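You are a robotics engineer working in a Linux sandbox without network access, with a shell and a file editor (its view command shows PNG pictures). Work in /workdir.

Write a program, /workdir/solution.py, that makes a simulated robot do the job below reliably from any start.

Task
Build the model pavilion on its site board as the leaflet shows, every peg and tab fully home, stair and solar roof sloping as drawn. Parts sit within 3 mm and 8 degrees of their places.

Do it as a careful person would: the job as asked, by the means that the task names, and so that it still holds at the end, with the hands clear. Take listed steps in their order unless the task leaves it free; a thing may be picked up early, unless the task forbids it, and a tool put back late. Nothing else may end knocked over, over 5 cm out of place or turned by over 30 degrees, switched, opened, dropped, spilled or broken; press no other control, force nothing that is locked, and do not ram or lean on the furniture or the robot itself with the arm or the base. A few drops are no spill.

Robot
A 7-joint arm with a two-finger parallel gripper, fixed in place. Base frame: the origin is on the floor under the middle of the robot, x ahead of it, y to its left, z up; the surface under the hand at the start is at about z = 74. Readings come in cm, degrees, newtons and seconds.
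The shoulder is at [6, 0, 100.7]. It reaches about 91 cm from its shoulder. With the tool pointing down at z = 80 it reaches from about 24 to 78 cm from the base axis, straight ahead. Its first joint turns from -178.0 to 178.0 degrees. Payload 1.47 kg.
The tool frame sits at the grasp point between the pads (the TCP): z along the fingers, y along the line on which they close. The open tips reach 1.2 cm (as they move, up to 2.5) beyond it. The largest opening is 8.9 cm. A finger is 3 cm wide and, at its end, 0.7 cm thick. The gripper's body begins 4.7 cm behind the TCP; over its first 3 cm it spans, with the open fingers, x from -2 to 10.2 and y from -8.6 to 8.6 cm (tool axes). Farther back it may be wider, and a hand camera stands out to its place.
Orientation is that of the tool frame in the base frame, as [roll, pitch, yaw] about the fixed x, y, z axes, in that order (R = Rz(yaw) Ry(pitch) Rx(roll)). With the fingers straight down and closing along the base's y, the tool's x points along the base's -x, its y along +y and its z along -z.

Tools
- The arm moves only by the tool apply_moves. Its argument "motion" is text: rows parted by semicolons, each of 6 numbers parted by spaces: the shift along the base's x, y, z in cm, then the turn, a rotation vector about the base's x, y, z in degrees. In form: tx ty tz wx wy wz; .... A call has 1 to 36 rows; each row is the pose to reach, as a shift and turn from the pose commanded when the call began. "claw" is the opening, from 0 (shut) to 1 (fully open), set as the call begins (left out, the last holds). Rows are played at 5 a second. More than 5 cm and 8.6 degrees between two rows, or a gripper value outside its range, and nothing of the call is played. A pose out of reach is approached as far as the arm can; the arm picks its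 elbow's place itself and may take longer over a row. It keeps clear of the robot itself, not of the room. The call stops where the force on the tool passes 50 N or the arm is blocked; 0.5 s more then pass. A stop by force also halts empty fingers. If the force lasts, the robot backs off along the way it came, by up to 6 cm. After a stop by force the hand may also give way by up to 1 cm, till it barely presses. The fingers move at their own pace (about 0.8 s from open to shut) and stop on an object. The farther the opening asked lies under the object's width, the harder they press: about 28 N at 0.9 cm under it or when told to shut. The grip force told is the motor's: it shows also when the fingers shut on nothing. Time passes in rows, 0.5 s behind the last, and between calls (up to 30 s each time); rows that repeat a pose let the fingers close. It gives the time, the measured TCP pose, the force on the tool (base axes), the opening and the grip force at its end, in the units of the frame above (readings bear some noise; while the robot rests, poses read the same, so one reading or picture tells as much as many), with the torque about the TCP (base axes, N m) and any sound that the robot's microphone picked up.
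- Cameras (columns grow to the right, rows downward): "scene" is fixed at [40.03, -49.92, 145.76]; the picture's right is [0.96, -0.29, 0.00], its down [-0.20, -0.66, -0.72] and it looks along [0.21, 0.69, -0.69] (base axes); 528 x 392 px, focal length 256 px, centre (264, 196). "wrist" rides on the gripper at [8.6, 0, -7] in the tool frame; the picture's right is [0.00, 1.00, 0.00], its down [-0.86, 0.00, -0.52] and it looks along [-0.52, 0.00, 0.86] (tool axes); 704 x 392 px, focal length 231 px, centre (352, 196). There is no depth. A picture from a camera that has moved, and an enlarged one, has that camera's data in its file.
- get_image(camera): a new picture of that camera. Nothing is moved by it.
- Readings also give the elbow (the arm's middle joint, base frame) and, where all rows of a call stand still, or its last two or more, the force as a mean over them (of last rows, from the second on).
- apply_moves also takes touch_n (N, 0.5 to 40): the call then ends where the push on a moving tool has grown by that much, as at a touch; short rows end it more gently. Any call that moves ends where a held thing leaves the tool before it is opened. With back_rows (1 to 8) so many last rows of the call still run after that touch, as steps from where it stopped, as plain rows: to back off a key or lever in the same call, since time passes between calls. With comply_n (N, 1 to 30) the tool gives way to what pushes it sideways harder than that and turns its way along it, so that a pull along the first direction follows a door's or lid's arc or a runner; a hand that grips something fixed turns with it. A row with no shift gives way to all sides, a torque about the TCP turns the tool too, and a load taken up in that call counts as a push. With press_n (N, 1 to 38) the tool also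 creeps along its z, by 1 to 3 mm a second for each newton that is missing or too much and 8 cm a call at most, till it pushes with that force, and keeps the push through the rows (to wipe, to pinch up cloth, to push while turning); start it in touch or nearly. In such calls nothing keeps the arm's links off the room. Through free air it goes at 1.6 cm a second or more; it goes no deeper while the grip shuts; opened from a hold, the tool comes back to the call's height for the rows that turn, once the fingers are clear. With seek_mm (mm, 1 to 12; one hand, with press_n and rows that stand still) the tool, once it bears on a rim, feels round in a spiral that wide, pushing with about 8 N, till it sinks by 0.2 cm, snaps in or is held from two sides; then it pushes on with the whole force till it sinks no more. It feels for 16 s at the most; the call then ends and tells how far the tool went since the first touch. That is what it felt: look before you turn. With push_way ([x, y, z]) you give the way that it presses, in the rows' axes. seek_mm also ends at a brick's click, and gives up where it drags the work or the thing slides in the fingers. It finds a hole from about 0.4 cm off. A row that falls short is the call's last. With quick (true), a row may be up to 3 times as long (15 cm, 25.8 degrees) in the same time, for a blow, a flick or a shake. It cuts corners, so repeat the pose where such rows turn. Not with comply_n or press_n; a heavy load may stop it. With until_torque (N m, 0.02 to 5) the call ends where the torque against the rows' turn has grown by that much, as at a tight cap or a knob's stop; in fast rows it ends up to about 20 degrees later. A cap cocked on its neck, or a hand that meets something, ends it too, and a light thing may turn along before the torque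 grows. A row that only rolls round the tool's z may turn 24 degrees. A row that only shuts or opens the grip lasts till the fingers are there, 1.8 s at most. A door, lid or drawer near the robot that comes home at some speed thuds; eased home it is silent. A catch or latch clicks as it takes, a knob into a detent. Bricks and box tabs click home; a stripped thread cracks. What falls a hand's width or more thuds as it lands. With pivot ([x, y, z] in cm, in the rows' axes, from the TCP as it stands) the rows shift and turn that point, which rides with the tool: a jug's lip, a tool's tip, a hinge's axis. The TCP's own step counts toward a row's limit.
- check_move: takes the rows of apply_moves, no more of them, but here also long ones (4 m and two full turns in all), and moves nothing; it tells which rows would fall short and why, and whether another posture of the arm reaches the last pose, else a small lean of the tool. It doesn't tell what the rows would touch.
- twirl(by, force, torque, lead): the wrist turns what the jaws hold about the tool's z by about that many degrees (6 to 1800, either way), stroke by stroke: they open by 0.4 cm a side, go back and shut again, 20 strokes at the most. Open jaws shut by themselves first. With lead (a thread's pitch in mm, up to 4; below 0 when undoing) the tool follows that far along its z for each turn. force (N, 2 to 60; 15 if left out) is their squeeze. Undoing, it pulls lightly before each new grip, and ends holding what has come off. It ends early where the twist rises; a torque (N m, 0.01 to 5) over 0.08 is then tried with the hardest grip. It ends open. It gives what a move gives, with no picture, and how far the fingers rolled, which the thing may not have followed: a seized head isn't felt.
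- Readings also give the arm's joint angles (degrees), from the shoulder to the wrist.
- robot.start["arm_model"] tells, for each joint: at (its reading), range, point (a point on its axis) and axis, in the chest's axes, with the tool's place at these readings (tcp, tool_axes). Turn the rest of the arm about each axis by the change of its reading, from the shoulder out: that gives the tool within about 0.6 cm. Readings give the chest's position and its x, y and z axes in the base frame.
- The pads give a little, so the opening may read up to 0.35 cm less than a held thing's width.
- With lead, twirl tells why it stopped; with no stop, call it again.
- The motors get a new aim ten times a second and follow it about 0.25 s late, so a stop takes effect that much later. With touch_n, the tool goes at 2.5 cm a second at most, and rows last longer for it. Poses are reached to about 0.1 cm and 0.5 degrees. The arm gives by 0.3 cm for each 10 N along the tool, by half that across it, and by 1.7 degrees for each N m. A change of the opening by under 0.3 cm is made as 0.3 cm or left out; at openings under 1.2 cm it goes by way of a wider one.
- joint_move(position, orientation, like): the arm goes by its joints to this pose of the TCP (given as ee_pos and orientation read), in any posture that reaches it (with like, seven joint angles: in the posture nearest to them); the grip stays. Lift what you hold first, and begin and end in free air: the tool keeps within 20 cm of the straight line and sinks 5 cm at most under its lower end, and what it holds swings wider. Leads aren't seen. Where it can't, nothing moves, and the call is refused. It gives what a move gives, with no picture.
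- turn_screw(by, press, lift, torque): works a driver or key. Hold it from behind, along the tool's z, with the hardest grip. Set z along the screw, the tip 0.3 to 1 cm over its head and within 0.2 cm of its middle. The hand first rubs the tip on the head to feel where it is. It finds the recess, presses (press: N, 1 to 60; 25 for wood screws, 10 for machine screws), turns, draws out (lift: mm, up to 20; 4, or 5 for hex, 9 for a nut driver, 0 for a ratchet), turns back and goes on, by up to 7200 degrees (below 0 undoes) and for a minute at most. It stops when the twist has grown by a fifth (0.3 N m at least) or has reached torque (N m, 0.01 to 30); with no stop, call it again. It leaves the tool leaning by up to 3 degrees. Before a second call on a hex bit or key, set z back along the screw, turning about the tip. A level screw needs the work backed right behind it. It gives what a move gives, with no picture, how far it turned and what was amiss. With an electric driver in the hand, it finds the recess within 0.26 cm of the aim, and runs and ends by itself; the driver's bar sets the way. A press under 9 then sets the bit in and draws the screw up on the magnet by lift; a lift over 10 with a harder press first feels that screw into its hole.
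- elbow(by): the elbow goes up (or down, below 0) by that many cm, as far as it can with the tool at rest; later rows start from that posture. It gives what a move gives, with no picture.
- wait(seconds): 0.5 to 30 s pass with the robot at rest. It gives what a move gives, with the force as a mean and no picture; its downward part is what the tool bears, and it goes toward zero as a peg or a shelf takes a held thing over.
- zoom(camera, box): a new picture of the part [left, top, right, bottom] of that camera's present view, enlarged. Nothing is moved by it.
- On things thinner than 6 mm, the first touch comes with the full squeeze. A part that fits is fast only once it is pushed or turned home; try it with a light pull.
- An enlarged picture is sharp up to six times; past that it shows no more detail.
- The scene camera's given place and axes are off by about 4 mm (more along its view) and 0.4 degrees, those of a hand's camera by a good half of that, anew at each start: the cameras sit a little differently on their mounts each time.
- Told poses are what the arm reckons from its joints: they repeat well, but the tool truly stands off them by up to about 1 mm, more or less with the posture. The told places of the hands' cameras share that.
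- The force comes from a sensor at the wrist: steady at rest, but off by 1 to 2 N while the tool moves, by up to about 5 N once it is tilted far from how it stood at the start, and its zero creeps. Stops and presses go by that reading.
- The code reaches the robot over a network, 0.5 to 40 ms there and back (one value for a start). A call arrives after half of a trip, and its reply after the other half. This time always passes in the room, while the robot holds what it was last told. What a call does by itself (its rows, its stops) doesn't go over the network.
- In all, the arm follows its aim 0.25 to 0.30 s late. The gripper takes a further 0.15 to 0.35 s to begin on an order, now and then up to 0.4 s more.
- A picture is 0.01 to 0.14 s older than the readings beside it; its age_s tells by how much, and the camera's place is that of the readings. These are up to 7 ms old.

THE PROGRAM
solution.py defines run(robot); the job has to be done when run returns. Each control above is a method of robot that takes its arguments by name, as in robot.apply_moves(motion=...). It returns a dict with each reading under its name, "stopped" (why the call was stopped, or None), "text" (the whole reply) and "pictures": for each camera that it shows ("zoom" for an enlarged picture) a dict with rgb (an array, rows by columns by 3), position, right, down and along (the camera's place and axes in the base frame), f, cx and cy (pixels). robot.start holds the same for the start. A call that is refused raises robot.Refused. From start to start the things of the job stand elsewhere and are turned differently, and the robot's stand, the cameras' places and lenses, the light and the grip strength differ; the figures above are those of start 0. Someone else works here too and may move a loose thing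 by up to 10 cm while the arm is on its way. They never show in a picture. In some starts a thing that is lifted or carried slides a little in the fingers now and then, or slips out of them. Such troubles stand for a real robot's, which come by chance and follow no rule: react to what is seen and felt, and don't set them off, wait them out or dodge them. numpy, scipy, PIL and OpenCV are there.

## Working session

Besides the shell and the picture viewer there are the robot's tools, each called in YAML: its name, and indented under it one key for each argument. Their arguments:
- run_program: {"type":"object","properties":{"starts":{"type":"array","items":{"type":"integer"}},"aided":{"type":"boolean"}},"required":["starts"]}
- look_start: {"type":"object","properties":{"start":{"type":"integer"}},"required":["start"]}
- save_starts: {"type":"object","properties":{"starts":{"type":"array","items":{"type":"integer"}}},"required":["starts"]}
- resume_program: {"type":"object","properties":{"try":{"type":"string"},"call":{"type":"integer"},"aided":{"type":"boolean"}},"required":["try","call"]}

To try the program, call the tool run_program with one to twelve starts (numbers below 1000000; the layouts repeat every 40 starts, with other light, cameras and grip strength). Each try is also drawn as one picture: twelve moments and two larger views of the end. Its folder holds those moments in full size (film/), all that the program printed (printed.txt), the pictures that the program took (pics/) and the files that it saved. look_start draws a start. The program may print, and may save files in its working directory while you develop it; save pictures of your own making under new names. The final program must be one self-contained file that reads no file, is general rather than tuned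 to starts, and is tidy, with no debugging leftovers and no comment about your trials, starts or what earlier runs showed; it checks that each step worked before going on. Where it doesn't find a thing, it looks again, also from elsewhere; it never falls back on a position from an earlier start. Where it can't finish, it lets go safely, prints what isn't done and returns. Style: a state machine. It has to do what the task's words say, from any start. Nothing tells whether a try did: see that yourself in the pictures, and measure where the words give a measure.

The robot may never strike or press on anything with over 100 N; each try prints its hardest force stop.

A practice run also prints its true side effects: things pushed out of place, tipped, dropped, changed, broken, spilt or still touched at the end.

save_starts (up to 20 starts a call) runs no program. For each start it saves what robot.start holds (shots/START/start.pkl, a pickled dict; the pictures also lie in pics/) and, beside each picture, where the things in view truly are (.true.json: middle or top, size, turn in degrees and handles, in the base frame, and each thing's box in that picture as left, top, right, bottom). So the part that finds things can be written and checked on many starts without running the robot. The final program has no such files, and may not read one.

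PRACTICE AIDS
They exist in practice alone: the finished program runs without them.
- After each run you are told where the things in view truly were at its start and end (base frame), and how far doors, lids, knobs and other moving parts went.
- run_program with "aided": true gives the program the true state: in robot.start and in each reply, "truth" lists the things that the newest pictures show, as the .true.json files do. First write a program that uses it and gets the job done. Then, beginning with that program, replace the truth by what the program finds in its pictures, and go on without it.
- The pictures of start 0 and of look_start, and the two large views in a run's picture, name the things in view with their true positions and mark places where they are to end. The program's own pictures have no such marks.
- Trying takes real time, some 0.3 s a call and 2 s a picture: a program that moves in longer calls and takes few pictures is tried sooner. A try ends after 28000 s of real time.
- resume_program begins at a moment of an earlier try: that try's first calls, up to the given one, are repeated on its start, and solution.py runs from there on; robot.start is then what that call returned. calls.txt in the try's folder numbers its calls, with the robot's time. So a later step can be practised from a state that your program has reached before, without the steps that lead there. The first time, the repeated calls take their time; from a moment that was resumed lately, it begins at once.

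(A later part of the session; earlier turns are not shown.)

```bash
cd /workdir && cat src/0_head.py src/a_geo.py src/b_kit.py
```

```text
"""Builds the model pavilion of the leaflet on its site board.

Every part is a solid model that is found by its colour and measured by fitting its edges in pictures
of the hand's camera. A state machine then takes the parts in the leaflet's order: look, plan a grasp
that also suits the seat, pick, measure the part in the fingers, measure the seat, insert by touch,
let go and check. Lengths are in cm, angles in degrees unless said otherwise.
"""
import itertools
from collections import Counter
from dataclasses import dataclass
from functools import cached_property, lru_cache, reduce

import cv2
import numpy as np
from scipy.ndimage import gaussian_filter1d, maximum_filter1d
from scipy.optimize import least_squares
from scipy.spatial import ConvexHull
from scipy.spatial.transform import Rotation

# ---------------------------------------------------------------- poses
X, Y, Z = np.eye(3)


def unit(v):
    return np.asarray(v, float) / max(np.linalg.norm(v), 1e-12)


def turn(axis, degrees):
    return Rotation.from_rotvec(unit(axis) * np.radians(degrees)).as_matrix()


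def pose(p=(0, 0, 0), R=None):
    T = np.eye(4)
    T[:3, 3] = p
    if R is not None:
        T[:3, :3] = R
    return T


def level(x, y, z, yaw=0.0):
    return pose((x, y, z), turn(Z, yaw))


def inv(T):
    return pose(-T[:3, :3].T @ T[:3, 3], T[:3, :3].T)


def apply(T, points):
    return np.asarray(points, float) @ T[:3, :3].T + T[:3, 3]


def shifted(T, by):
    return pose(T[:3, 3] + by, T[:3, :3])


def rotvec(R):
    return Rotation.from_matrix(R).as_rotvec()


def nudged(T, d):
    """T shifted by d[:3] and turned about its own origin by d[3:] (radians), in the outer axes."""
    return pose(T[:3, 3] + d[:3], Rotation.from_rotvec(d[3:]).as_matrix() @ T[:3, :3])


def offset(T, T0):
    """The nudge that takes T0 to T."""
    return np.r_[T[:3, 3] - T0[:3, 3], rotvec(T[:3, :3] @ T0[:3, :3].T)]


def swung(a, b):
    """The least turn that takes the direction a to b."""
    axis = np.cross(a, b)
    return turn(axis if np.linalg.norm(axis) > 1e-9 else X, angle_between(a, b))


def angle_between(a, b):
    return np.degrees(np.arctan2(np.linalg.norm(np.cross(a, b)), np.dot(a, b)))


def yaw_of(T):
    return np.degrees(np.arctan2(T[1, 0] - T[0, 1], T[0, 0] + T[1, 1]))


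def tilt_of(T):
    return np.degrees(np.arccos(np.clip(T[2, 2], -1, 1)))


def wrap(degrees, period=360.0):
    return (degrees + period / 2) % period - period / 2


# ---------------------------------------------------------------- shapes
def box(x, y, z):
    """Corners of a box; each argument is a width about zero or a (from, to) pair."""
    spans = [(-s / 2, s / 2) if np.isscalar(s) else s for s in (x, y, z)]
    return np.array(list(itertools.product(*spans)), float)


def bevelled(x, y, z, bevel):
    corners = box(x, y, z)
    inward = np.sign(corners.mean(0) - corners) * bevel
    return np.vstack([corners + inward * (1 - axis) for axis in np.eye(3)])


def circle(r, z, x=0.0, y=0.0, n=32):
    a = np.arange(n) * 2 * np.pi / n
    r = r * (1 + np.pi ** 2 / (3 * n * n))
    return np.c_[x + r * np.cos(a), y + r * np.sin(a), np.full(n, float(z))]


def lathe(profile, x=0.0, y=0.0):
    return np.vstack([circle(r, z, x, y) for r, z in profile])


def rectangle(w, h, z, x=0.0, y=0.0):
    return np.array([[-w, -h, 0], [w, -h, 0], [w, h, 0], [-w, h, 0]]) / 2 + [x, y, z]


def upright_patch(w, z0, z1, y):
    return np.array([[-w / 2, y, z0], [w / 2, y, z0], [w / 2, y, z1], [-w / 2, y, z1]])


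def along_edge(a, b, spacing):
    n = max(1, int(np.linalg.norm(b - a) / spacing))
    return a + np.outer((np.arange(n) + 0.5) / n, b - a)


class Solid:
    """A convex body of one colour."""

    def __init__(self, colour, points):
        self.hull = ConvexHull(points)
        self.colour = colour
        self.points = self.hull.points[self.hull.vertices]
        self.planes = np.unique(self.hull.equations.round(5), axis=0)
        wedges = self.hull.points[self.hull.simplices] - self.points[0]
        self.centre = self.points[0] + np.average(wedges.sum(1) / 4, 0, np.abs(np.linalg.det(wedges)))

    def edges(self):
        """Both ends and both face normals of each edge."""
        normals = self.hull.equations[:, :3]
        for face, neighbours in enumerate(self.hull.neighbors):
            for corner, other in enumerate(neighbours):
                if other > face and normals[face] @ normals[other] < 0.99999:
                    a, b = self.hull.points[np.delete(self.hull.simplices[face], corner)]
                    yield a, b, normals[face], normals[other]

    def depth(self, points):
        return -(points @ self.planes[:, :3].T + self.planes[:, 3]).max(1)

    def hides(self, points, eye, grow):
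        """Which of the points the body, grown by that much, hides from the eye."""
        start = points @ self.planes[:, :3].T + self.planes[:, 3] - grow
        rate = (eye - points) @ self.planes[:, :3].T
        cross = -start / np.where(np.abs(rate) < 1e-9, 1e-9, rate)
        enter = np.where(rate <= -1e-9, cross, 0).max(1)
        leave = np.where(rate > -1e-9, cross, 1).min(1)
        return np.maximum(enter, 0) < np.minimum(leave, 1)


class Shape:
    """Convex solids with marks on them: (colour, outline, normal) of holes and painted patches."""

    def __init__(self, solids, marks=(), spacing=0.15):
        self.solids = [Solid(colour, points) for colour, points in solids]
        self.marks = list(marks)
        self.points = np.vstack([s.points for s in self.solids])
        self.middle = (self.points.min(0) + self.points.max(0)) / 2
        self.radius = np.linalg.norm(self.points - self.middle, axis=1).max()
        self.centre = np.average([s.centre for s in self.solids], 0, [s.hull.volume for s in self.solids])
        self.blocks = np.array([(s.points.min(0), s.points.max(0)) for s in self.solids])
        self.palette = list(dict.fromkeys([s.colour for s in self.solids] + [m[0] for m in self.marks]))
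        self.marks_on = {s: [m for m in self.marks if s is max(self.solids, key=lambda o: o.depth(m[1]).mean())]
                         for s in self.solids}
        self.spacing = spacing

    @cached_property
    def samples(self):
        """Points along all edges; the rows hold the point, its edge as a vector and the two face normals."""
        rows = []
        for solid in self.solids:
            own = np.array([(p, b - a, n1, n2) for a, b, n1, n2 in solid.edges() for p in along_edge(a, b, self.spacing)])
            for other in self.solids:
                if other is not solid:
                    own = own[other.depth(own[:, 0]) < -0.005]
            rows += list(own)
        for _, outline, normal in self.marks:
            for a, b in zip(outline, np.roll(outline, -1, 0)):
                rows += [(p, b - a, normal, normal) for p in along_edge(a, b, min(self.spacing, 0.2))]
        return np.array(rows)

    @cached_property
    def cloud(self):
        """The corners and a thinned set of points along the edges."""
        points = np.vstack([self.points, self.samples[:, 0]])
        return points[np.unique((points / 0.3).round(), axis=0, return_index=True)[1]]

    def depth(self, points):
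        return np.max([solid.depth(points) for solid in self.solids], 0)

    def hides(self, points, eye, grow):
        rays = (points - eye) / np.linalg.norm(points - eye, axis=1)[:, None]
        near = np.linalg.norm(np.cross(rays, self.middle - eye), axis=1) < self.radius + 0.1
        hidden = np.zeros(len(points), bool)
        for solid in self.solids if near.any() else ():
            hidden[near] |= solid.hides(points[near], eye, grow)
        return hidden

    def outline(self, eye):
        """The samples that show as edges from the eye: silhouettes, sharp creases and marks."""
        s = self.samples
        view = eye - s[:, 0]
        view /= np.linalg.norm(view, axis=1)[:, None]
        facing = np.einsum('ni,nki->nk', view, s[:, 2:])
        bend = (s[:, 2] * s[:, 3]).sum(1)
        sharp = (bend < 0.75) | (bend > 0.999999)
        s = s[(facing[:, 0] * facing[:, 1] < 0) | (sharp & (facing.min(1) > 0.12))]
        return s[~self.hides(s[:, 0], eye, -0.01)]

    def footings(self):
        """For each face of the hull: the way that points down when the shape lies on it, and its tipping angle."""
        for plane in np.unique(ConvexHull(self.points).equations.round(4), axis=0):
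            face = self.points[np.abs(self.points @ plane[:3] + plane[3]) < 0.004]
            across = np.linalg.svd(plane[None, :3])[2][1:]
            flat = cv2.convexHull(((face - self.centre) @ across.T).astype(np.float32))
            margin = cv2.pointPolygonTest(flat, (0.0, 0.0), True)
            yield unit(plane[:3]), np.degrees(np.arctan2(margin, -(self.centre @ plane[:3] + plane[3])))

# ---------------------------------------------------------------- the kit
PEG = 0.55      # length of pegs and tabs
LEAD = 0.12     # their chamfer
STOREY = 4.4
SLAB = 0.6
RACK_TOP = 1.0
BOARD_TOP = 1.8
COLUMNS = [(x, y) for y in (4.0, -4.0) for x in (-6.4, 6.4)]
WALLS = [(1.8, 4.0), (-1.8, -4.0)]
TREES = [(13.5, -7.0), (-6.0, -8.5), (5.0, -8.5)]
STAIR = (8.95, 1.2)
DOME_X, SOLAR_X, RING_TOP, DOME_TOP = -2.0, 3.5, 1.8, 2.45


def peg(r=0.35, z=0.0, way=-1, length=PEG):
    return lathe([(r, z), (r, z + way * (length - LEAD)), (r - LEAD, z + way * length)])


def tab(w, h, z=0.0, way=-1):
    return np.vstack([rectangle(w, h, z), rectangle(w, h, z + way * (PEG - LEAD)),
                      rectangle(w - 2 * LEAD, h - 2 * LEAD, z + way * PEG)])


def hole(x, y, z=0.0):
    return 'hole', circle(0.39, z, x, y, 14), Z


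def slot(w, h, x, y, z=0.0):
    return 'hole', rectangle(w + 0.09, h + 0.09, z, x, y), Z


def doors(z):
    return [('dark', upright_patch(1.24, z + 0.1, z + 2.86, side * 1.32), side * Y) for side in (1, -1)]


def solar_shape():
    slope = 0.8 / 3.6
    wedge = box(2.4, 3.6, (0, 1))
    wedge[:, 2] *= 1.3 + slope * wedge[:, 1]
    cells = [rectangle(2.12, 0.98, 1.335, 0, y) for y in (-1.09, 0, 1.09)]
    marks = [('blue', cell + np.outer(slope * cell[:, 1], Z), unit([0, -slope, 1])) for cell in cells]
    return Shape([('white', wedge), ('white', tab(1.0, 2.0))], marks, 0.1)


def end_wall_shape():
    window = circle(1.1, 0, n=24)[:, [2, 0, 1]] + [0, 0, STOREY / 2]
    solids = [box(0.6, 5.6, (0, STOREY)), tab(0.6, 2.8), tab(0.6, 2.8, STOREY, 1)]
    return Shape([('yellow', s) for s in solids], [('hole', window + side * 0.3 * X, side * X) for side in (1, -1)], 0.1)


def board_shape():
    paving = [(-10.19, -6.19), (0.3, -6.19), (0.3, -10.69), (2.7, -10.69), (2.7, -6.19), (10.19, -6.19),
              (10.19, 6.19), (-10.19, 6.19)]
    marks = [('cream', np.c_[paving, np.zeros(8)], Z), slot(1.6, 1.6, 0, 0), slot(1.0, 2.8, *STAIR)]
    marks += [hole(*p) for p in COLUMNS + TREES] + [slot(2.8, 0.6, *p) for p in WALLS]
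    return Shape([('green', box((-10.49, 15.49), (-10.69, 7.69), (-0.6, 0))),
                  ('brown', box((-10.9, 15.9), (-11.1, 8.1), (-BOARD_TOP, -0.6)))], marks, 0.4)


def floor_shape():
    marks = [hole(*p, SLAB) for p in COLUMNS] + doors(SLAB)
    marks += [slot(0.6, 2.8, x, 0, SLAB) for x in (6.4, -6.4)] + [slot(4.0, 0.6, 0, y, SLAB) for y in (4, -4)]
    return Shape([('white', box(15.6, 10.4, (0, SLAB))), ('grey', bevelled(2.6, 2.6, (0.5, 4.98), 0.08))], marks, 0.25)


def roof_shape():
    ring = lathe([(2.3, SLAB), (2.3, RING_TOP - 0.06), (2.24, RING_TOP)], DOME_X)
    marks = [('grey', circle(1.74, RING_TOP, DOME_X), Z), slot(1.0, 2.0, SOLAR_X, 0, SLAB)]
    marks += [slot(0.6, 2.8, x, 0, SLAB) for x in (6.4, -6.4)]
    return Shape([('grey', box(15.6, 10.4, (0, SLAB))), ('white', ring)], marks, 0.25)


def rack_shape(marks):
    return Shape([('dark', box(21, 16, (-RACK_TOP, 0)))], marks, 0.4)


def tree_shape(crown):
    return Shape([('green', lathe(crown)), ('brown', lathe([(0.6, 0), (0.6, crown[0][1])])), ('brown', peg())],
                 spacing=0.1)


@dataclass(eq=False)
class Kind:
    """A kind of thing. Its frame is that of the finished model, at the face that it sits on.

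    turns: how many turns about z leave it the same (0: round); flips: whether it is the same upside down.
    grips: an axis, a box whose two faces across that axis suit the pads, and how much less that grip is liked.
    """
    name: str
    shape: Shape
    colour: str
    turns: int = 1
    grips: tuple = ()
    flips: bool = False

    @cached_property
    def symmetries(self):
        """The poses in its own frame that leave it the same; for a round thing, one in every 15 degrees."""
        n = self.turns or 24
        turns = [level(0, 0, 0, 360 * i / n) for i in range(n)]
        return turns + [T @ pose((0, 0, STOREY), turn(X, 180)) for T in turns if self.flips]

    @cached_property
    def lookalikes(self):
        """The poses in its own frame in which only its main body looks the same, so that it may be mistaken."""
        (low, high), poses = self.shape.blocks[0], [np.eye(4)]
        if self.turns and self.shape.solids[0].hull.volume > 0.5 * sum(s.hull.volume for s in self.shape.solids):
            for R in Rotation.create_group('O').as_matrix():
                T = pose((low + high) / 2, R) @ pose(-(low + high) / 2)
                if np.allclose(np.abs(R @ (high - low)), high - low, 0.15) and all(apart(self, T, P)[1] > 10 for P in poses):
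                    poses.append(T)
        return poses[1:]

    @cached_property
    def rests(self):
        """The unlike ways in which it can lie on a flat top, upright first: the rotation and the tipping angle."""
        found = []
        for down, tipping in sorted(self.shape.footings(), key=lambda f: (f[0][2] > -0.999, -f[1])):
            if not self.turns:
                down = np.array([np.hypot(*down[:2]), 0, down[2]])
            alike = [S[:3, :3] @ down for S in self.symmetries]
            if tipping > 3 and all(angle_between(a, known) > 12 for a in alike for known, _ in found):
                found.append((down, tipping))
        return [(swung(down, -Z), tipping) for down, tipping in found]

    def resting(self, R, x, y, ground):
        """Its pose when it rests on the ground with that rotation and its middle over x, y."""
        middle = R @ self.shape.middle
        return pose((x - middle[0], y - middle[1], ground - (self.shape.points @ R[2]).min()), R)

    def tipped(self, T, axis):
        """The rest T tipped about a level axis, well short of where it would no longer fall back."""
        turns = [turn(axis, degrees) @ T[:3, :3] for degrees in range(0, 90, 2)]
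        heights = [((self.shape.centre - self.shape.points) @ R[2]).max() for R in turns]
        brink = np.argmax(np.diff(heights, append=0) < 0)
        return self.resting(turns[int(0.84 * brink)], *apply(T, self.shape.middle)[:2], apply(T, self.shape.points)[:, 2].min())


def aligned(kind, T, to):
    """Of the poses that are the same as T for this kind, the one nearest to the other pose."""
    T = max((T @ S for S in kind.symmetries), key=lambda P: np.trace(P[:3, :3].T @ to[:3, :3]))
    return T if kind.turns else pose(T[:3, 3], swung(to[:3, 2], T[:3, 2]) @ to[:3, :3])


def apart(kind, T, other):
    """How far two poses of a kind differ: its middle in cm and its turn in degrees."""
    T = aligned(kind, T, other)
    return (np.linalg.norm(apply(T, kind.shape.middle) - apply(other, kind.shape.middle)),
            np.degrees(np.linalg.norm(offset(T, other)[3:])))


CORE = Kind('lift core', Shape([('grey', bevelled(2.6, 2.6, (0, 4.38), 0.08)), ('grey', tab(1.6, 1.6))], doors(0), 0.1),
            'grey', 2, [(0, box(2.6, 2.4, (0.2, 4.3)), 0), (1, box(2.4, 2.6, (0.2, 4.3)), 0), (2, box(1.3, 1.3, (-PEG, 4.38)), 1)])
WALL = Kind('orange wall', Shape([('orange', bevelled(4.81, 0.6, (0, 4.37), 0.05)), ('orange', tab(2.8, 0.6))], (), 0.1),
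            'orange', 2, [(1, box(4.6, 0.6, (0.1, 4.3)), 0.8), (0, box(4.8, 0.5, (0.1, 4.3)), 0),
                          (2, box(2.5, 0.4, (-PEG, 4.37)), 1)])
COLUMN = Kind('column', Shape([('pale', lathe([(0.6, 0), (0.6, STOREY)])), ('white', peg()),
                               ('white', peg(z=STOREY, way=1))], spacing=0.1),
              'white', 0, [(1, box(0, 1.2, (0, STOREY)), 0), (2, box(0.3, 0.3, (-PEG, STOREY + PEG)), 1)], True)
FLOOR = Kind('upper floor', floor_shape(), 'white', 2, [(0, box(2.6, 2.4, (1, 4.9)), 0), (1, box(2.4, 2.6, (1, 4.9)), 0)])
END_WALL = Kind('yellow end wall', end_wall_shape(), 'yellow', 2,
                [(0, box(0.6, 5.4, (0, STOREY)), 0.8), (1, box(0.6, 5.6, (0, STOREY)), 0),
                 (2, box(0.4, 2.5, (-PEG, STOREY + PEG)), 1)], True)
SCREEN = Kind('window screen', Shape([('teal', box(9.0, 0.6, (0, 4.32))), ('teal', tab(4.0, 0.6))], (), 0.12), 'teal', 2,
              [(1, box(8.8, 0.6, (0.2, 4.3)), 0), (2, box(3.7, 0.6, (-PEG, 4.32)), 0.4)]
              + [(2, box(end, 0.6, (0, 4.32)), 0.4) for end in ((3.6, 4.5), (-4.5, -3.6))])
ROOF = Kind('roof', roof_shape(), 'grey', 1, [(0, box(4.6, 0, (SLAB, RING_TOP)) + DOME_X * X, 0),
                                              (1, box(0, 4.6, (SLAB, RING_TOP)) + DOME_X * X, 0.4)])
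SOLAR = Kind('solar roof', solar_shape(), 'blue', 1, [(0, box(2.4, 3.4, (0, 1.2)), 0), (1, box(2.2, 3.6, (0, 0.9)), 0.2)])
DOME = Kind('dome', Shape([('blue', lathe([(2.3, 0), (2.3, 0.85), (2.06, 1.43), (1.48, 2.12), (0.39, DOME_TOP)])),
                           ('blue', peg(1.7, length=0.64))], [hole(0, 0, DOME_TOP + 0.01)]),
            'blue', 0, [(1, box(0, 4.6, (0, 0.85)), 0)])
LANTERN = Kind('lantern', Shape([('gold', lathe([(0.65, 0), (0.65, 1.2)])), ('gold', lathe([(0.75, 1.2), (0.1, 1.9)])),
                                 ('gold', peg())], spacing=0.06), 'gold', 0, [(1, box(0, 1.5, (0.3, 1.3)), 0)])
TREADS = [box(1.78, (-2.8 + 0.7 * i, 2.8), (0.624 * i, 0.624 * (i + 1))) for i in range(8)]
STAIRS = Kind('stair', Shape([('red', s) for s in TREADS + [tab(1.0, 2.8)]], spacing=0.1), 'red', 1,
              [(1, TREADS[i], 0.15 * abs(i - 5)) for i in (4, 5, 6, 7)] + [(0, box(1.78, (0.7, 2.7), (0.2, 3.7)), 0.2)])
ROUND_TREE = Kind('round tree', tree_shape([(1.18, 2.0), (1.48, 2.75), (1.5, 3.68), (1.1, 4.62), (0.05, 5.0)]),
                  'green', 0, [(1, box(0, 3.0, (2.6, 3.7)), 0)])
POINTED_TREE = Kind('pointed tree', tree_shape([(1.2, 1.58), (1.2, 2.52), (0.82, 4.09), (0.1, 6.4)]),
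                    'green', 0, [(1, box(0, 2.4, (1.5, 2.6)), 0)])
BOARD = Kind('site board', board_shape(), 'green')
LEAFLET = Kind('leaflet', Shape([('paper', np.vstack([box(42, (0, 18), (0, 0.05)), box(42, (11.8, 11.9), (27.1, 27.2))]))],
                                spacing=1.0), 'paper')
RACK_A = Kind('rack of walls and columns',
              rack_shape([hole(x, 5.2) for x in (-7.6, -2.75, 2.15)] + [hole(x, -5.5) for x in (-7.5, -2.5, 2.5, 7.5)]
                         + [slot(1.6, 1.6, 7.0, 5.1), slot(2.8, 0.6, -6.5, 0), slot(2.8, 0.6, 0.7, 0)]), 'dark')
RACK_B = Kind('rack of screens and end walls',
              rack_shape([slot(1.0, 2.8, 1.5, 3.5), slot(1.0, 2.0, 7.0, 3.5), hole(6.0, -4.5)]
                         + [slot(0.6, 2.8, x, 3.5) for x in (-7.9, -3.4)] + [slot(4.0, 0.6, -4.5, y) for y in (-2.2, -6.2)]), 'dark')
FLAT_KINDS = (BOARD, RACK_A, RACK_B, FLOOR, ROOF)
RACKED = {RACK_A: [(WALL, -6.5, 0.0), (WALL, 0.7, 0.0)] + [(COLUMN, x, -5.5) for x in (-7.5, -2.5, 2.5, 7.5)],
          RACK_B: [(END_WALL, -7.9, 3.5), (END_WALL, -3.4, 3.5), (SCREEN, -4.5, -2.2), (SCREEN, -4.5, -6.2)]}
FLOOR_Z, ROOF_Z = STOREY, 2 * STOREY + SLAB
LEAFLET_STEPS = (       # each part, what it sits on, and its place in the board's frame
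    [(CORE, BOARD, level(0, 0, 0))]
    + [(WALL, BOARD, level(x, y, 0)) for x, y in WALLS]
    + [(COLUMN, BOARD, level(x, y, 0)) for x, y in COLUMNS]
    + [(FLOOR, BOARD, level(0, 0, FLOOR_Z))]
    + [(END_WALL, FLOOR, level(x, 0, FLOOR_Z + SLAB)) for x in (-6.4, 6.4)]
    + [(SCREEN, FLOOR, level(0, y, FLOOR_Z + SLAB)) for y in (4, -4)]
    + [(ROOF, FLOOR, level(0, 0, ROOF_Z)),
       (DOME, ROOF, level(DOME_X, 0, ROOF_Z + RING_TOP)),
       (SOLAR, ROOF, level(SOLAR_X, 0, ROOF_Z + SLAB)),
       (LANTERN, DOME, level(DOME_X, 0, ROOF_Z + RING_TOP + DOME_TOP)),
       (STAIRS, BOARD, level(*STAIR, 0))]
    + [(kind, BOARD, level(x, y, 0)) for kind, (x, y) in zip((POINTED_TREE, ROUND_TREE, ROUND_TREE), TREES)])
```

```bash
cd /workdir && cat src/c_arm.py src/d_see.py
```

```text
# ---------------------------------------------------------------- the arm
WIDEST = 8.88
ROW_SHIFT, ROW_TURN, ROWS = 4.0, 7.5, 36
DOWN = np.diag([-1.0, 1.0, -1.0])


def tip_of(opening):
    """How far the finger tips stand beyond the grasp point."""
    return float(np.interp(opening, (0, 1.28, 2.68, 4.4, 6.68, 8.88), (2.45, 2.53, 2.5, 2.4, 1.95, 1.2)))


@lru_cache(4096)
def hand_blocks(narrow, wide=None):
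    """Boxes in the tool's frame that hold the hand at all openings between the two; the pads come first."""
    wide = narrow if wide is None else wide
    inner, outer, far, near = narrow / 2, wide / 2, tip_of(narrow), tip_of(wide)
    finger = [(1.55, inner, outer + 0.7, near - 4, far), (0.9, inner + 0.7, outer + 1.35, near - 4, far - 0.8),
              (1.5, inner + 0.3, outer + 1.9, near - 5.8, far - 3.9),
              (0.7, inner + 1.5, max(outer + 4.3, 5.1), near - 9, far - 5)]
    blocks = [((-x, min(side * y0, side * y1), z0), (x, max(side * y0, side * y1), z1))
              for x, y0, y1, z0, z1 in finger for side in (1, -1)]
    blocks += [((-2.7, -5.2, -9), (2.7, 5.2, -4.6)), ((-3.9, -5.3, -19), (3.9, 5.3, -9)),
               ((7.3, -1.4, -9.8), (10.8, 1.4, -6.3)), ((3.5, -0.6, -12.5), (7.5, 0.6, -8.5)),
               ((-5.7, -2.5, -11.9), (-3, 2.5, -7.7))]
    return np.array(blocks, float)


def between(T0, T1, shift=ROW_SHIFT, degrees=ROW_TURN):
    """Poses on the straight way from T0 to T1 in steps no longer than these."""
    d = offset(T1, T0)
    n = int(np.ceil(max(np.linalg.norm(d[:3]) / shift, np.degrees(np.linalg.norm(d[3:])) / degrees, 1e-6)))
    return [nudged(T0, d * (i + 1) / n) for i in range(n)]


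class Chain:
    """The arm's joints. Postures are solved with the elbow up and the wrist bent down, clear of its dead point."""

    def __init__(self, start):
        model, chest = start['arm_model'], np.array(start['chest position'])
        self.zero = np.array(model['at'])
        self.limits = np.array(model['range']) + [3, -3]
        self.limits[5, 0] = 10
        self.points = np.array(model['point']) + chest
        self.axes = np.array([unit(a) for a in model['axis']])
        self.tool = pose(model['tcp'] + chest, np.array(model['tool_axes']).T)
        self.shoulder = self.points[0]

    def forward(self, q):
        """The tool's pose, and a point and the direction of each joint's axis."""
        R, t, points, axes = np.eye(3), np.zeros(3), [], []
        for point, axis, angle in zip(self.points, self.axes, np.radians(q - self.zero)):
            points.append(R @ point + t)
            axes.append(R @ axis)
            R = R @ cv2.Rodrigues(axis * angle)[0]
            t = points[-1] - R @ point
        return pose(t, R) @ self.tool, np.array(points), np.array(axes)

    def bearing(self, p):
        return np.degrees(np.arctan2(p[1] - self.shoulder[1], p[0] - self.shoulder[0]))

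    def solve(self, T, near=None, limited=True):
        """Joint angles that reach T, or None. limited: whether the last joint has to keep off its ends."""
        if near is None:
            bearing = self.bearing(apply(T, (0, 0, -15)))
            near = np.array([bearing, 10, 0, 110, 0, 70, 0.0])
            relative = self.forward(near)[0][:3, :3].T @ T[:3, :3]
            near[6] = yaw_of(relative)
        q = np.array(near, float)
        q[2] = 0
        for _ in range(40):
            now, points, axes = self.forward(q)
            error = offset(T, now) * [1, 1, 1, 20, 20, 20]
            if np.linalg.norm(error) < 0.03:
                q[6] = wrap(q[6])
                return None if limited and abs(q[6]) > self.limits[6, 1] - 4 else q
            J = np.vstack([np.cross(axes, now[:3, 3] - points).T, 20 * axes.T]) * [1, 1, 0, 1, 1, 1, 1]
            step = np.degrees(J.T @ np.linalg.solve(J @ J.T + 0.5 * np.eye(6), error))
            q += step * min(1, 20 / np.abs(step).max())
            q[:6] = np.clip(q[:6], self.limits[:6, 0], self.limits[:6, 1])
        return None


class Slipped(Exception):
    """The part has left its place between the pads."""


class Arm:
    """The robot's controls, with poses as matrices.

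    Rows count from the commanded pose, which the arm reaches only to the nearest step of about a millimetre.
    So that pose is tracked as the aim, and the readings only correct it by and by.
    """

    def __init__(self, robot):
        self.robot = robot
        self.chain = Chain(robot.start)
        self.reading = robot.start
        self.aim = self.T
        self.held = 0.0     # the width of what the fingers should hold

    @property
    def T(self):
        R = Rotation.from_euler('xyz', self.reading['orientation'], degrees=True).as_matrix()
        return pose(self.reading['ee_pos'], R)

    @property
    def q(self):
        return np.array(self.reading['joint angles'], float)

    @property
    def opening(self):
        return float(self.reading['width'])

    def note(self, reading, aim=None):
        """Takes in a reply; aim: the pose that the call commanded, if it is known."""
        self.reading = reading
        d = np.full(6, np.inf) if aim is None or reading['stopped'] else offset(self.T, aim)
        self.aim = nudged(aim, 0.2 * d) if np.linalg.norm(d[:3]) < 0.25 and np.linalg.norm(d[3:]) < 0.02 else self.T
        if self.held and abs(self.opening - self.held) > 0.35:
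            raise Slipped
        return reading['stopped']

    def rows(self, poses):
        shifts = [offset(T, self.aim) for T in poses]
        return '; '.join(' '.join(f'{v:.4f}' for v in np.r_[d[:3], np.degrees(d[3:])]) for d in shifts)

    def follow(self, poses, opening=None, **options):
        """Plays the poses as rows and returns why the arm stopped early, or None."""
        if opening is not None:
            options['claw'] = float(np.clip(opening / WIDEST, 0, 1))
        while poses:
            turned = np.cumsum([np.linalg.norm(offset(b, a)[3:]) for a, b in zip([self.aim] + poses, poses)])
            n = min(ROWS, int((turned < 2.9).sum()))
            if self.note(self.robot.apply_moves(motion=self.rows(poses[:n]), **options), poses[n - 1]):
                return self.reading['stopped']
            if n < len(poses) and not self.at(poses[n - 1]):
                return 'out of reach'
            poses = poses[n:]
        return None

    def line(self, T, step=ROW_SHIFT, rest=0, **options):
        return self.follow(between(self.aim, T, step) + [T] * rest, **options)

    def rise(self, by, step=1.0):
        return self.line(shifted(self.aim, by * Z), step, rest=1)

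    def grip(self, opening):
        return self.follow([self.aim], opening)

    def at(self, T):
        d = offset(self.T, T)
        return np.linalg.norm(d[:3]) < 0.6 and np.linalg.norm(d[3:]) < 0.05

    def raise_elbow(self):
        q = self.chain.solve(self.T, limited=False)
        sunk = 0 if q is None else self.chain.forward(q)[1][3, 2] - self.reading['elbow'][2]
        if sunk > 3:
            self.note(self.robot.elbow(by=float(sunk)), self.aim)

    def swing(self, T, q):
        """Goes by the joints to T in the posture q; False if the robot refuses."""
        angles = Rotation.from_matrix(T[:3, :3]).as_euler('xyz', degrees=True)
        try:
            self.note(self.robot.joint_move(position=T[:3, 3].tolist(), orientation=angles.tolist(), like=q.tolist()))
        except self.robot.Refused:
            return False
        return True

# ---------------------------------------------------------------- pictures
TABLE_RGB = np.array([180.0, 160.0, 125.0])
WARM = (-70, 150)
COLOURS = {     # ranges of hue, saturation and value, once the picture is balanced on the table
    'table': [((26, 52), (0.22, 0.48), (0.35, 2))],
    'cream': [((25, 70), (0.11, 0.27), (0.58, 2))],
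    'white': [(WARM, (-1, 0.21), (0.55, 2))],
    'pale': [(WARM, (-1, 0.24), (0.3, 2))],
    'paper': [(WARM, (-1, 0.19), (0.5, 2))],
    'grey': [(WARM, (-1, 0.17), (0.3, 0.68)), (WARM, (-1, 0.3), (0.12, 0.5))],
    'dark': [(WARM, (-1, 0.22), (0.1, 0.5))],
    'red': [((-20, 9), (0.5, 2), (0.15, 2))],
    'orange': [((9, 27), (0.6, 2), (0.2, 2))],
    'brown': [((15, 42), (0.4, 0.8), (0.1, 0.52))],
    'gold': [((29, 52), (0.52, 2), (0.25, 2))],
    'yellow': [((30, 55), (0.56, 2), (0.25, 2))],
    'green': [((65, 150), (0.28, 2), (0.1, 2))],
    'teal': [((150, 200), (0.2, 2), (0.12, 2))],
    'blue': [((200, 275), (0.09, 2), (0.12, 2))],
}
SOFTNESS = (5.0, 0.06, 0.08)
SWELL = 0.02    # by about this much a thing may look larger or smaller all round than its model


@dataclass(eq=False)
class Thing:
    """A thing at a pose. edges: how many points of its edges the last fit looked for; support: the share it found."""
    kind: Kind
    T: np.ndarray
    support: float = 0.0
    edges: float = 0.0

    @property
    def middle(self):
        return apply(self.T, self.kind.shape.middle)


def hsv_of(rgb):
    hsv = cv2.cvtColor(rgb.astype(np.float32) / 255, cv2.COLOR_RGB2HSV)
    hsv[..., 0] = np.where(hsv[..., 1] < 0.09, 40, wrap(hsv[..., 0] - 120) + 120)
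    return hsv


def likeness(hsv, colour):
    """From 0 to 1: how well each pixel suits the colour."""
    inside = [np.minimum.reduce([np.minimum(hsv[..., i] - low, high - hsv[..., i]) / SOFTNESS[i]
                                 for i, (low, high) in enumerate(ranges)]) for ranges in COLOURS[colour]]
    return np.clip(np.maximum.reduce(inside) + 0.5, 0, 1).astype(np.float32)


def faces_of(thing, eye):
    """The thing's coloured patches in the order of painting: the colour and points that span each."""
    shape, local = thing.kind.shape, apply(inv(thing.T), eye)
    solids = sorted(shape.solids, key=lambda s: -np.linalg.norm(np.clip(local, s.points.min(0), s.points.max(0)) - local))
    patches = []
    for solid in solids:
        patches.append((solid.colour, solid.points, True))
        patches += [(colour, outline, False) for colour, outline, normal in shape.marks_on[solid]
                    if normal @ (local - outline[0]) > 0]
    return [(colour, apply(thing.T, points), convex) for colour, points, convex in patches]


def paint(thing, eye, project, size):
    """A picture of the thing in which each pixel holds its colour's number in the thing's palette, from 1."""
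    canvas = np.zeros(size[::-1], np.uint8)
    for colour, points, convex in faces_of(thing, eye):
        corners = np.clip((project(points) - 0.5) * 8, -1e6, 1e6).astype(np.int32)
        cv2.fillPoly(canvas, [cv2.convexHull(corners) if convex else corners], thing.kind.shape.palette.index(colour) + 1, shift=3)
    return canvas


def grown(mask, by):
    return cv2.dilate(mask.astype(np.uint8), cv2.getStructuringElement(cv2.MORPH_ELLIPSE, (2 * by + 1,) * 2)) > 0


def bridged(mask, gap):
    """The mask with gaps of up to that many pixels filled."""
    near = cv2.distanceTransform((~mask).astype(np.uint8), cv2.DIST_L2, 5) < gap / 2
    return cv2.distanceTransform(near.astype(np.uint8), cv2.DIST_L2, 5) > gap / 2


def camera_of(raw):
    return pose(raw['position'], Rotation.from_matrix(np.c_[raw['right'], raw['down'], raw['along']]).as_matrix())


class Picture:
    """A picture of the hand's camera. mount: the camera's true pose in the frame that the robot tells for it."""

    def __init__(self, raw, tool, opening, mount):
        self.told = camera_of(raw)
        self.T = self.told @ mount
        self.f, self.centre = raw['f'], np.array([raw['cx'], raw['cy']])
        self.rgb = np.clip(raw['rgb'], 0, 255).astype(np.uint8)
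        self.size = self.rgb.shape[1::-1]
        self.tool, self.opening = tool, opening
        self.claims = {}

    def remount(self, mount):
        self.T = self.told @ mount
        self.claims.clear()

    @property
    def eye(self):
        return self.T[:3, 3]

    def project(self, points, camera=None):
        local = apply(inv(self.T if camera is None else camera), points)
        return self.f * local[..., :2] / np.maximum(local[..., 2:], 0.3) + self.centre

    def shows(self, points, border=0):
        uv = self.project(points)
        return ((uv > border) & (uv < np.array(self.size) - border)).all(-1)

    def scale(self, point):
        """Pixels to a cm at that point."""
        return self.f / max((point - self.eye) @ self.T[:3, 2], 1.0)

    def cast(self, uv, z):
        """Where the pixel's ray meets that height."""
        ray = self.T[:3, :3] @ np.r_[(np.asarray(uv) - self.centre) / self.f, 1]
        return self.eye + ray * (z - self.eye[2]) / min(ray[2], -0.05)

    def flatten(self, image, corner, cell, size):
        """The image as it falls on a level grid with that first corner, cell and size."""
        grid = corner + np.insert(np.dstack(np.meshgrid(*map(np.arange, size))) + 0.5, 2, 0, axis=2) * cell
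        uv = (self.project(grid) - 0.5).astype(np.float32)
        return cv2.remap(image, uv[..., 0], uv[..., 1], cv2.INTER_LINEAR)

    @cached_property
    def fingers(self):
        return [Solid('black', apply(self.tool, box(*block.T))) for block in hand_blocks(self.opening)[:9]]

    @cached_property
    def unhidden(self):
        """The pixels that the hand leaves free."""
        canvas = np.zeros(self.size[::-1], np.uint8)
        for solid in self.fingers:
            cv2.fillConvexPoly(canvas, cv2.convexHull(self.project(solid.points).astype(np.int32)), 1)
        return ~grown(canvas, int(self.f / 50))

    @cached_property
    def colours(self):
        rgb = cv2.GaussianBlur(self.rgb.astype(np.float32), (0, 0), 0.8)
        sample = rgb[::4, ::4]
        wood = sample[likeness(hsv_of(sample), 'table') > 0.6]
        if len(wood) > sample[..., 0].size / 25:
            rgb = rgb * TABLE_RGB / np.median(wood, 0)
        hsv = hsv_of(rgb)
        return {colour: (255 * likeness(hsv, colour)).astype(np.uint8) for colour in COLOURS}

    def map(self, colour):
        return self.colours.get(colour, np.zeros(self.size[::-1], np.uint8)) / np.float32(255)

    @cached_property
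    def tones(self):
        """The picture on a scale that shows dark edges as well as bright ones."""
        return np.sqrt(self.rgb + np.float32(10)) * 16

    @cached_property
    def edges(self):
        """The pixels on sharp edges, which soft shadows don't have."""
        fine, coarse = (np.linalg.norm(np.gradient(cv2.GaussianBlur(self.tones, (0, 0), blur), axis=(0, 1)), axis=(0, 3))
                        for blur in (1.0, 3.0))
        return fine - coarse > 1.2 + 2 * np.median(fine)

    def claim(self, thing):
        """Two masks: the pixels whose colour the thing accounts for, and those where it may show edges."""
        key = (thing.kind, thing.T.tobytes())
        if key not in self.claims:
            masks = np.zeros((2, *self.size[::-1]), bool)
            if self.shows(apply(thing.T, thing.kind.shape.cloud)).any():
                canvas = paint(thing, self.eye, self.project, self.size)
                slack = int(np.clip(0.3 * self.scale(thing.middle), 2, 8))
                for number, colour in enumerate(thing.kind.shape.palette, 1):
                    area = grown(canvas == number, slack)
                    masks[0] |= area if colour in ('paper', 'hole') else area & grown(self.map(colour) > 0.3, 1)
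                    masks[1] |= area & grown(canvas != number, slack) if thing.kind in FLAT_KINDS else area
                if thing.kind in FLAT_KINDS:
                    lines = apply(thing.T, thing.kind.shape.outline(apply(inv(thing.T), self.eye))[:, 0])
                    dots = np.zeros(self.size, bool)
                    dots[tuple(self.project(lines[self.shows(lines)]).astype(int).T)] = True
                    masks[1] |= grown(dots.T, slack)
            self.claims[key] = np.packbits(masks, axis=2)
        return np.unpackbits(self.claims[key], axis=2, count=self.size[0]) > 0


def mosaic(whole, quarters):
    """One picture of twice the size from enlarged quarters, each brought to the whole picture's exposure."""
    h, w = whole['rgb'].shape[:2]
    parts = [whole['rgb'][y:y + h // 2, x:x + w // 2] for y in (0, h // 2) for x in (0, w // 2)]
    tiles = [cv2.resize(q['rgb'], (w, h)) * (part.mean((0, 1)) / q['rgb'].mean((0, 1))) for q, part in zip(quarters, parts)]
    rgb = np.vstack([np.hstack(tiles[:2]), np.hstack(tiles[2:])])
    return dict(whole, rgb=rgb, f=2 * whole['f'], cx=2 * whole['cx'], cy=2 * whole['cy'])


# ---------------------------------------------------------------- fitting edges
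class Trace:
    """The edges that a thing should show in a picture, and the picture's contrast across each of them."""

    def __init__(self, thing, picture, others, reach):
        samples = thing.kind.shape.outline(apply(inv(thing.T), picture.eye)) @ thing.T[:3, :3].T
        points = samples[:, 0] + thing.T[:3, 3]
        keep = picture.shows(points, 6)
        for solid in picture.fingers:
            keep &= ~solid.hides(points, picture.eye, 0.06)
        for other in others:
            keep[keep] = ~other.kind.shape.hides(apply(inv(other.T), points[keep]), apply(inv(other.T), picture.eye), -0.08)
        self.picture, self.points = picture, points[keep]
        self.outward = 0.7 * (samples[keep, 2] + samples[keep, 3])
        self.scale = picture.scale(thing.middle)
        self.uv = picture.project(self.points)
        edges = np.linalg.norm(samples[keep, 1], axis=1)
        along = picture.project(self.points + 0.01 * samples[keep, 1] / edges[:, None]) - self.uv
        length = np.linalg.norm(along, axis=1) + 1e-9
        along /= length[:, None]
        self.weight = np.minimum(length / (0.01 * self.scale), 1)
        self.trust = self.weight * np.minimum(np.sqrt(8 * thing.kind.shape.spacing / edges), 1)   # a long edge errs as one
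        self.across = along[:, ::-1] * [-1, 1]
        self.step = max(0.5, self.scale / 80)
        n = int(np.clip(reach * self.scale / self.step, 6, 120)) + 4
        self.shifts = np.arange(-n, n + 1) * self.step
        self.contrast = np.zeros((len(self.points), len(self.shifts)))
        if len(self.points):
            line = self.uv[:, None] + self.across[:, None] * self.shifts[:, None] - 0.5
            strips = [(line + along[:, None] * self.step * k).astype(np.float32) for k in (-3, 0, 3)]
            tones = sum(cv2.remap(picture.tones, s[..., 0], s[..., 1], cv2.INTER_LINEAR, None, cv2.BORDER_REPLICATE)
                        for s in strips) / 3
            self.contrast = 2 * np.linalg.norm(gaussian_filter1d(tones, 1.8, axis=1, order=1), axis=2)

    def slopes(self, frame):
        """Pixels by which each edge moves for small shifts and turns of the thing in that frame, and as it swells."""
        arms = self.points - frame[:3, 3]
        moves = [np.broadcast_to(a, arms.shape) for a in frame[:3, :3].T] + [np.cross(a, arms) for a in frame[:3, :3].T]
        return np.stack([((self.picture.project(self.points + 1e-3 * m) - self.uv) * self.across).sum(1) / 1e-3
                         for m in moves + [self.outward]], 1)

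    def peaks(self):
        """Where the contrast peaks, how clearly: from 0 to 1."""
        c = self.contrast
        return np.where((c >= np.roll(c, 1, 1)) & (c > np.roll(c, -1, 1)), np.clip((c - 1.2) / (c + 3), 0, 1), 0)

    def nearest(self, width):
        """For each edge: the shift in pixels to the clearest peak within about that many cm, and its clearness."""
        peaks = self.peaks()
        near = np.exp(-0.5 * (self.shifts / max(width * self.scale, 1.2)) ** 2)
        rows = np.arange(len(peaks))
        k = np.clip((peaks * near).argmax(1), 1, len(self.shifts) - 2)
        before, top, after = (self.contrast[rows, k + i] for i in (-1, 0, 1))
        fine = np.clip(0.5 * (before - after) / np.minimum(before - 2 * top + after, -1e-9), -1, 1)
        return self.shifts[k] + fine * self.step, peaks[rows, k]

    @property
    def tolerance(self):
        return max(0.7, 0.025 * self.scale)


def moved(T, frame, d):
    return frame @ nudged(np.eye(4), d) @ inv(frame) @ T


def hunt(traces, frame, spread, centre):
    """The small move that lays most edges on peaks, by a random search that narrows down."""
    rng = np.random.default_rng(0)
    slopes = [t.slopes(frame)[:, :6] / t.step for t in traces]
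    peaks = [t.peaks() * t.trust[:, None] for t in traces]
    mean, cover = np.zeros(6), np.diag(spread ** 2)
    for round_ in range(7):
        tries = np.vstack([mean, rng.multivariate_normal(mean, cover, 400)])
        score = np.zeros(len(tries))
        for trace, J, peak in zip(traces, slopes, peaks):
            scatter = np.sqrt(np.mean(np.einsum('ni,ij,nj->n', J, cover, J)))
            blur = max(0.3 * scatter, trace.tolerance / trace.step)
            ridge = gaussian_filter1d(maximum_filter1d(peak, int(1.5 * blur) * 2 + 1, axis=1), 0.6 * blur, axis=1)
            index = np.clip(np.rint(J @ tries.T).astype(int) + peak.shape[1] // 2, 0, peak.shape[1] - 1)
            score += np.take_along_axis(ridge, index, 1).sum(0)
        score = score / sum(t.trust.sum() for t in traces) - 0.004 * (((tries - centre) / spread) ** 2).sum(1)
        best = tries[np.argsort(-score)[:24]]
        mean, cover = best[:8].mean(0), 1.2 * np.cov(best.T) + np.diag(spread ** 2) * 0.05 / 2 ** round_
    return mean


def fit(thing, pictures, others, spread, frame=None):
    """A copy of the thing with its pose fitted to the edges in the pictures.

    spread: how far off the pose may be, in cm along and degrees about the axes of the frame.
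    """
    frame = pose(thing.middle) if frame is None else frame
    spread = np.r_[spread[:3], np.radians(spread[3:])]
    reach = 2.5 * max(spread[:3].max(), spread[3:].max() * thing.kind.shape.radius)
    others = [o for o in others if o is not thing]
    d = np.zeros(6)
    for width in (None, None, 0.08, 0.05, 0.04):
        now = Thing(thing.kind, moved(thing.T, frame, d))
        here = shifted(frame, frame[:3, :3] @ d[:3])
        traces = [Trace(now, p, others, 3 * width if width else reach) for p in pictures]
        traces = [t for t in traces if len(t.points) > 8]
        if not traces:
            return Thing(thing.kind, thing.T)
        if width is None:
            d += hunt(traces, here, spread, -d)
            continue
        J = np.vstack([t.slopes(here) / t.tolerance for t in traces])
        found = [t.nearest(width) for t in traces]
        error = np.concatenate([shift / t.tolerance for t, (shift, _) in zip(traces, found)])
        trust = np.concatenate([t.trust for t in traces])
        clear = np.concatenate([np.minimum(2 * clearness, 1) for _, clearness in found])
        step, prior = np.zeros(7), np.r_[spread, SWELL] ** -2
        for _ in range(8):
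            w = 0.5 * trust * clear / (1 + (error - J @ step) ** 2 / 2) ** 2
            step = np.linalg.solve(J.T @ (J * w[:, None]) + np.diag(prior), J.T @ (w * error) - np.r_[d, 0] * prior)
        d += step[:6]
    weight = np.concatenate([t.weight for t in traces])
    support = np.average(clear * (np.abs(error - J @ step) < 1.5), weights=weight)
    return Thing(thing.kind, moved(thing.T, frame, d), float(support), float(weight.sum()))
```

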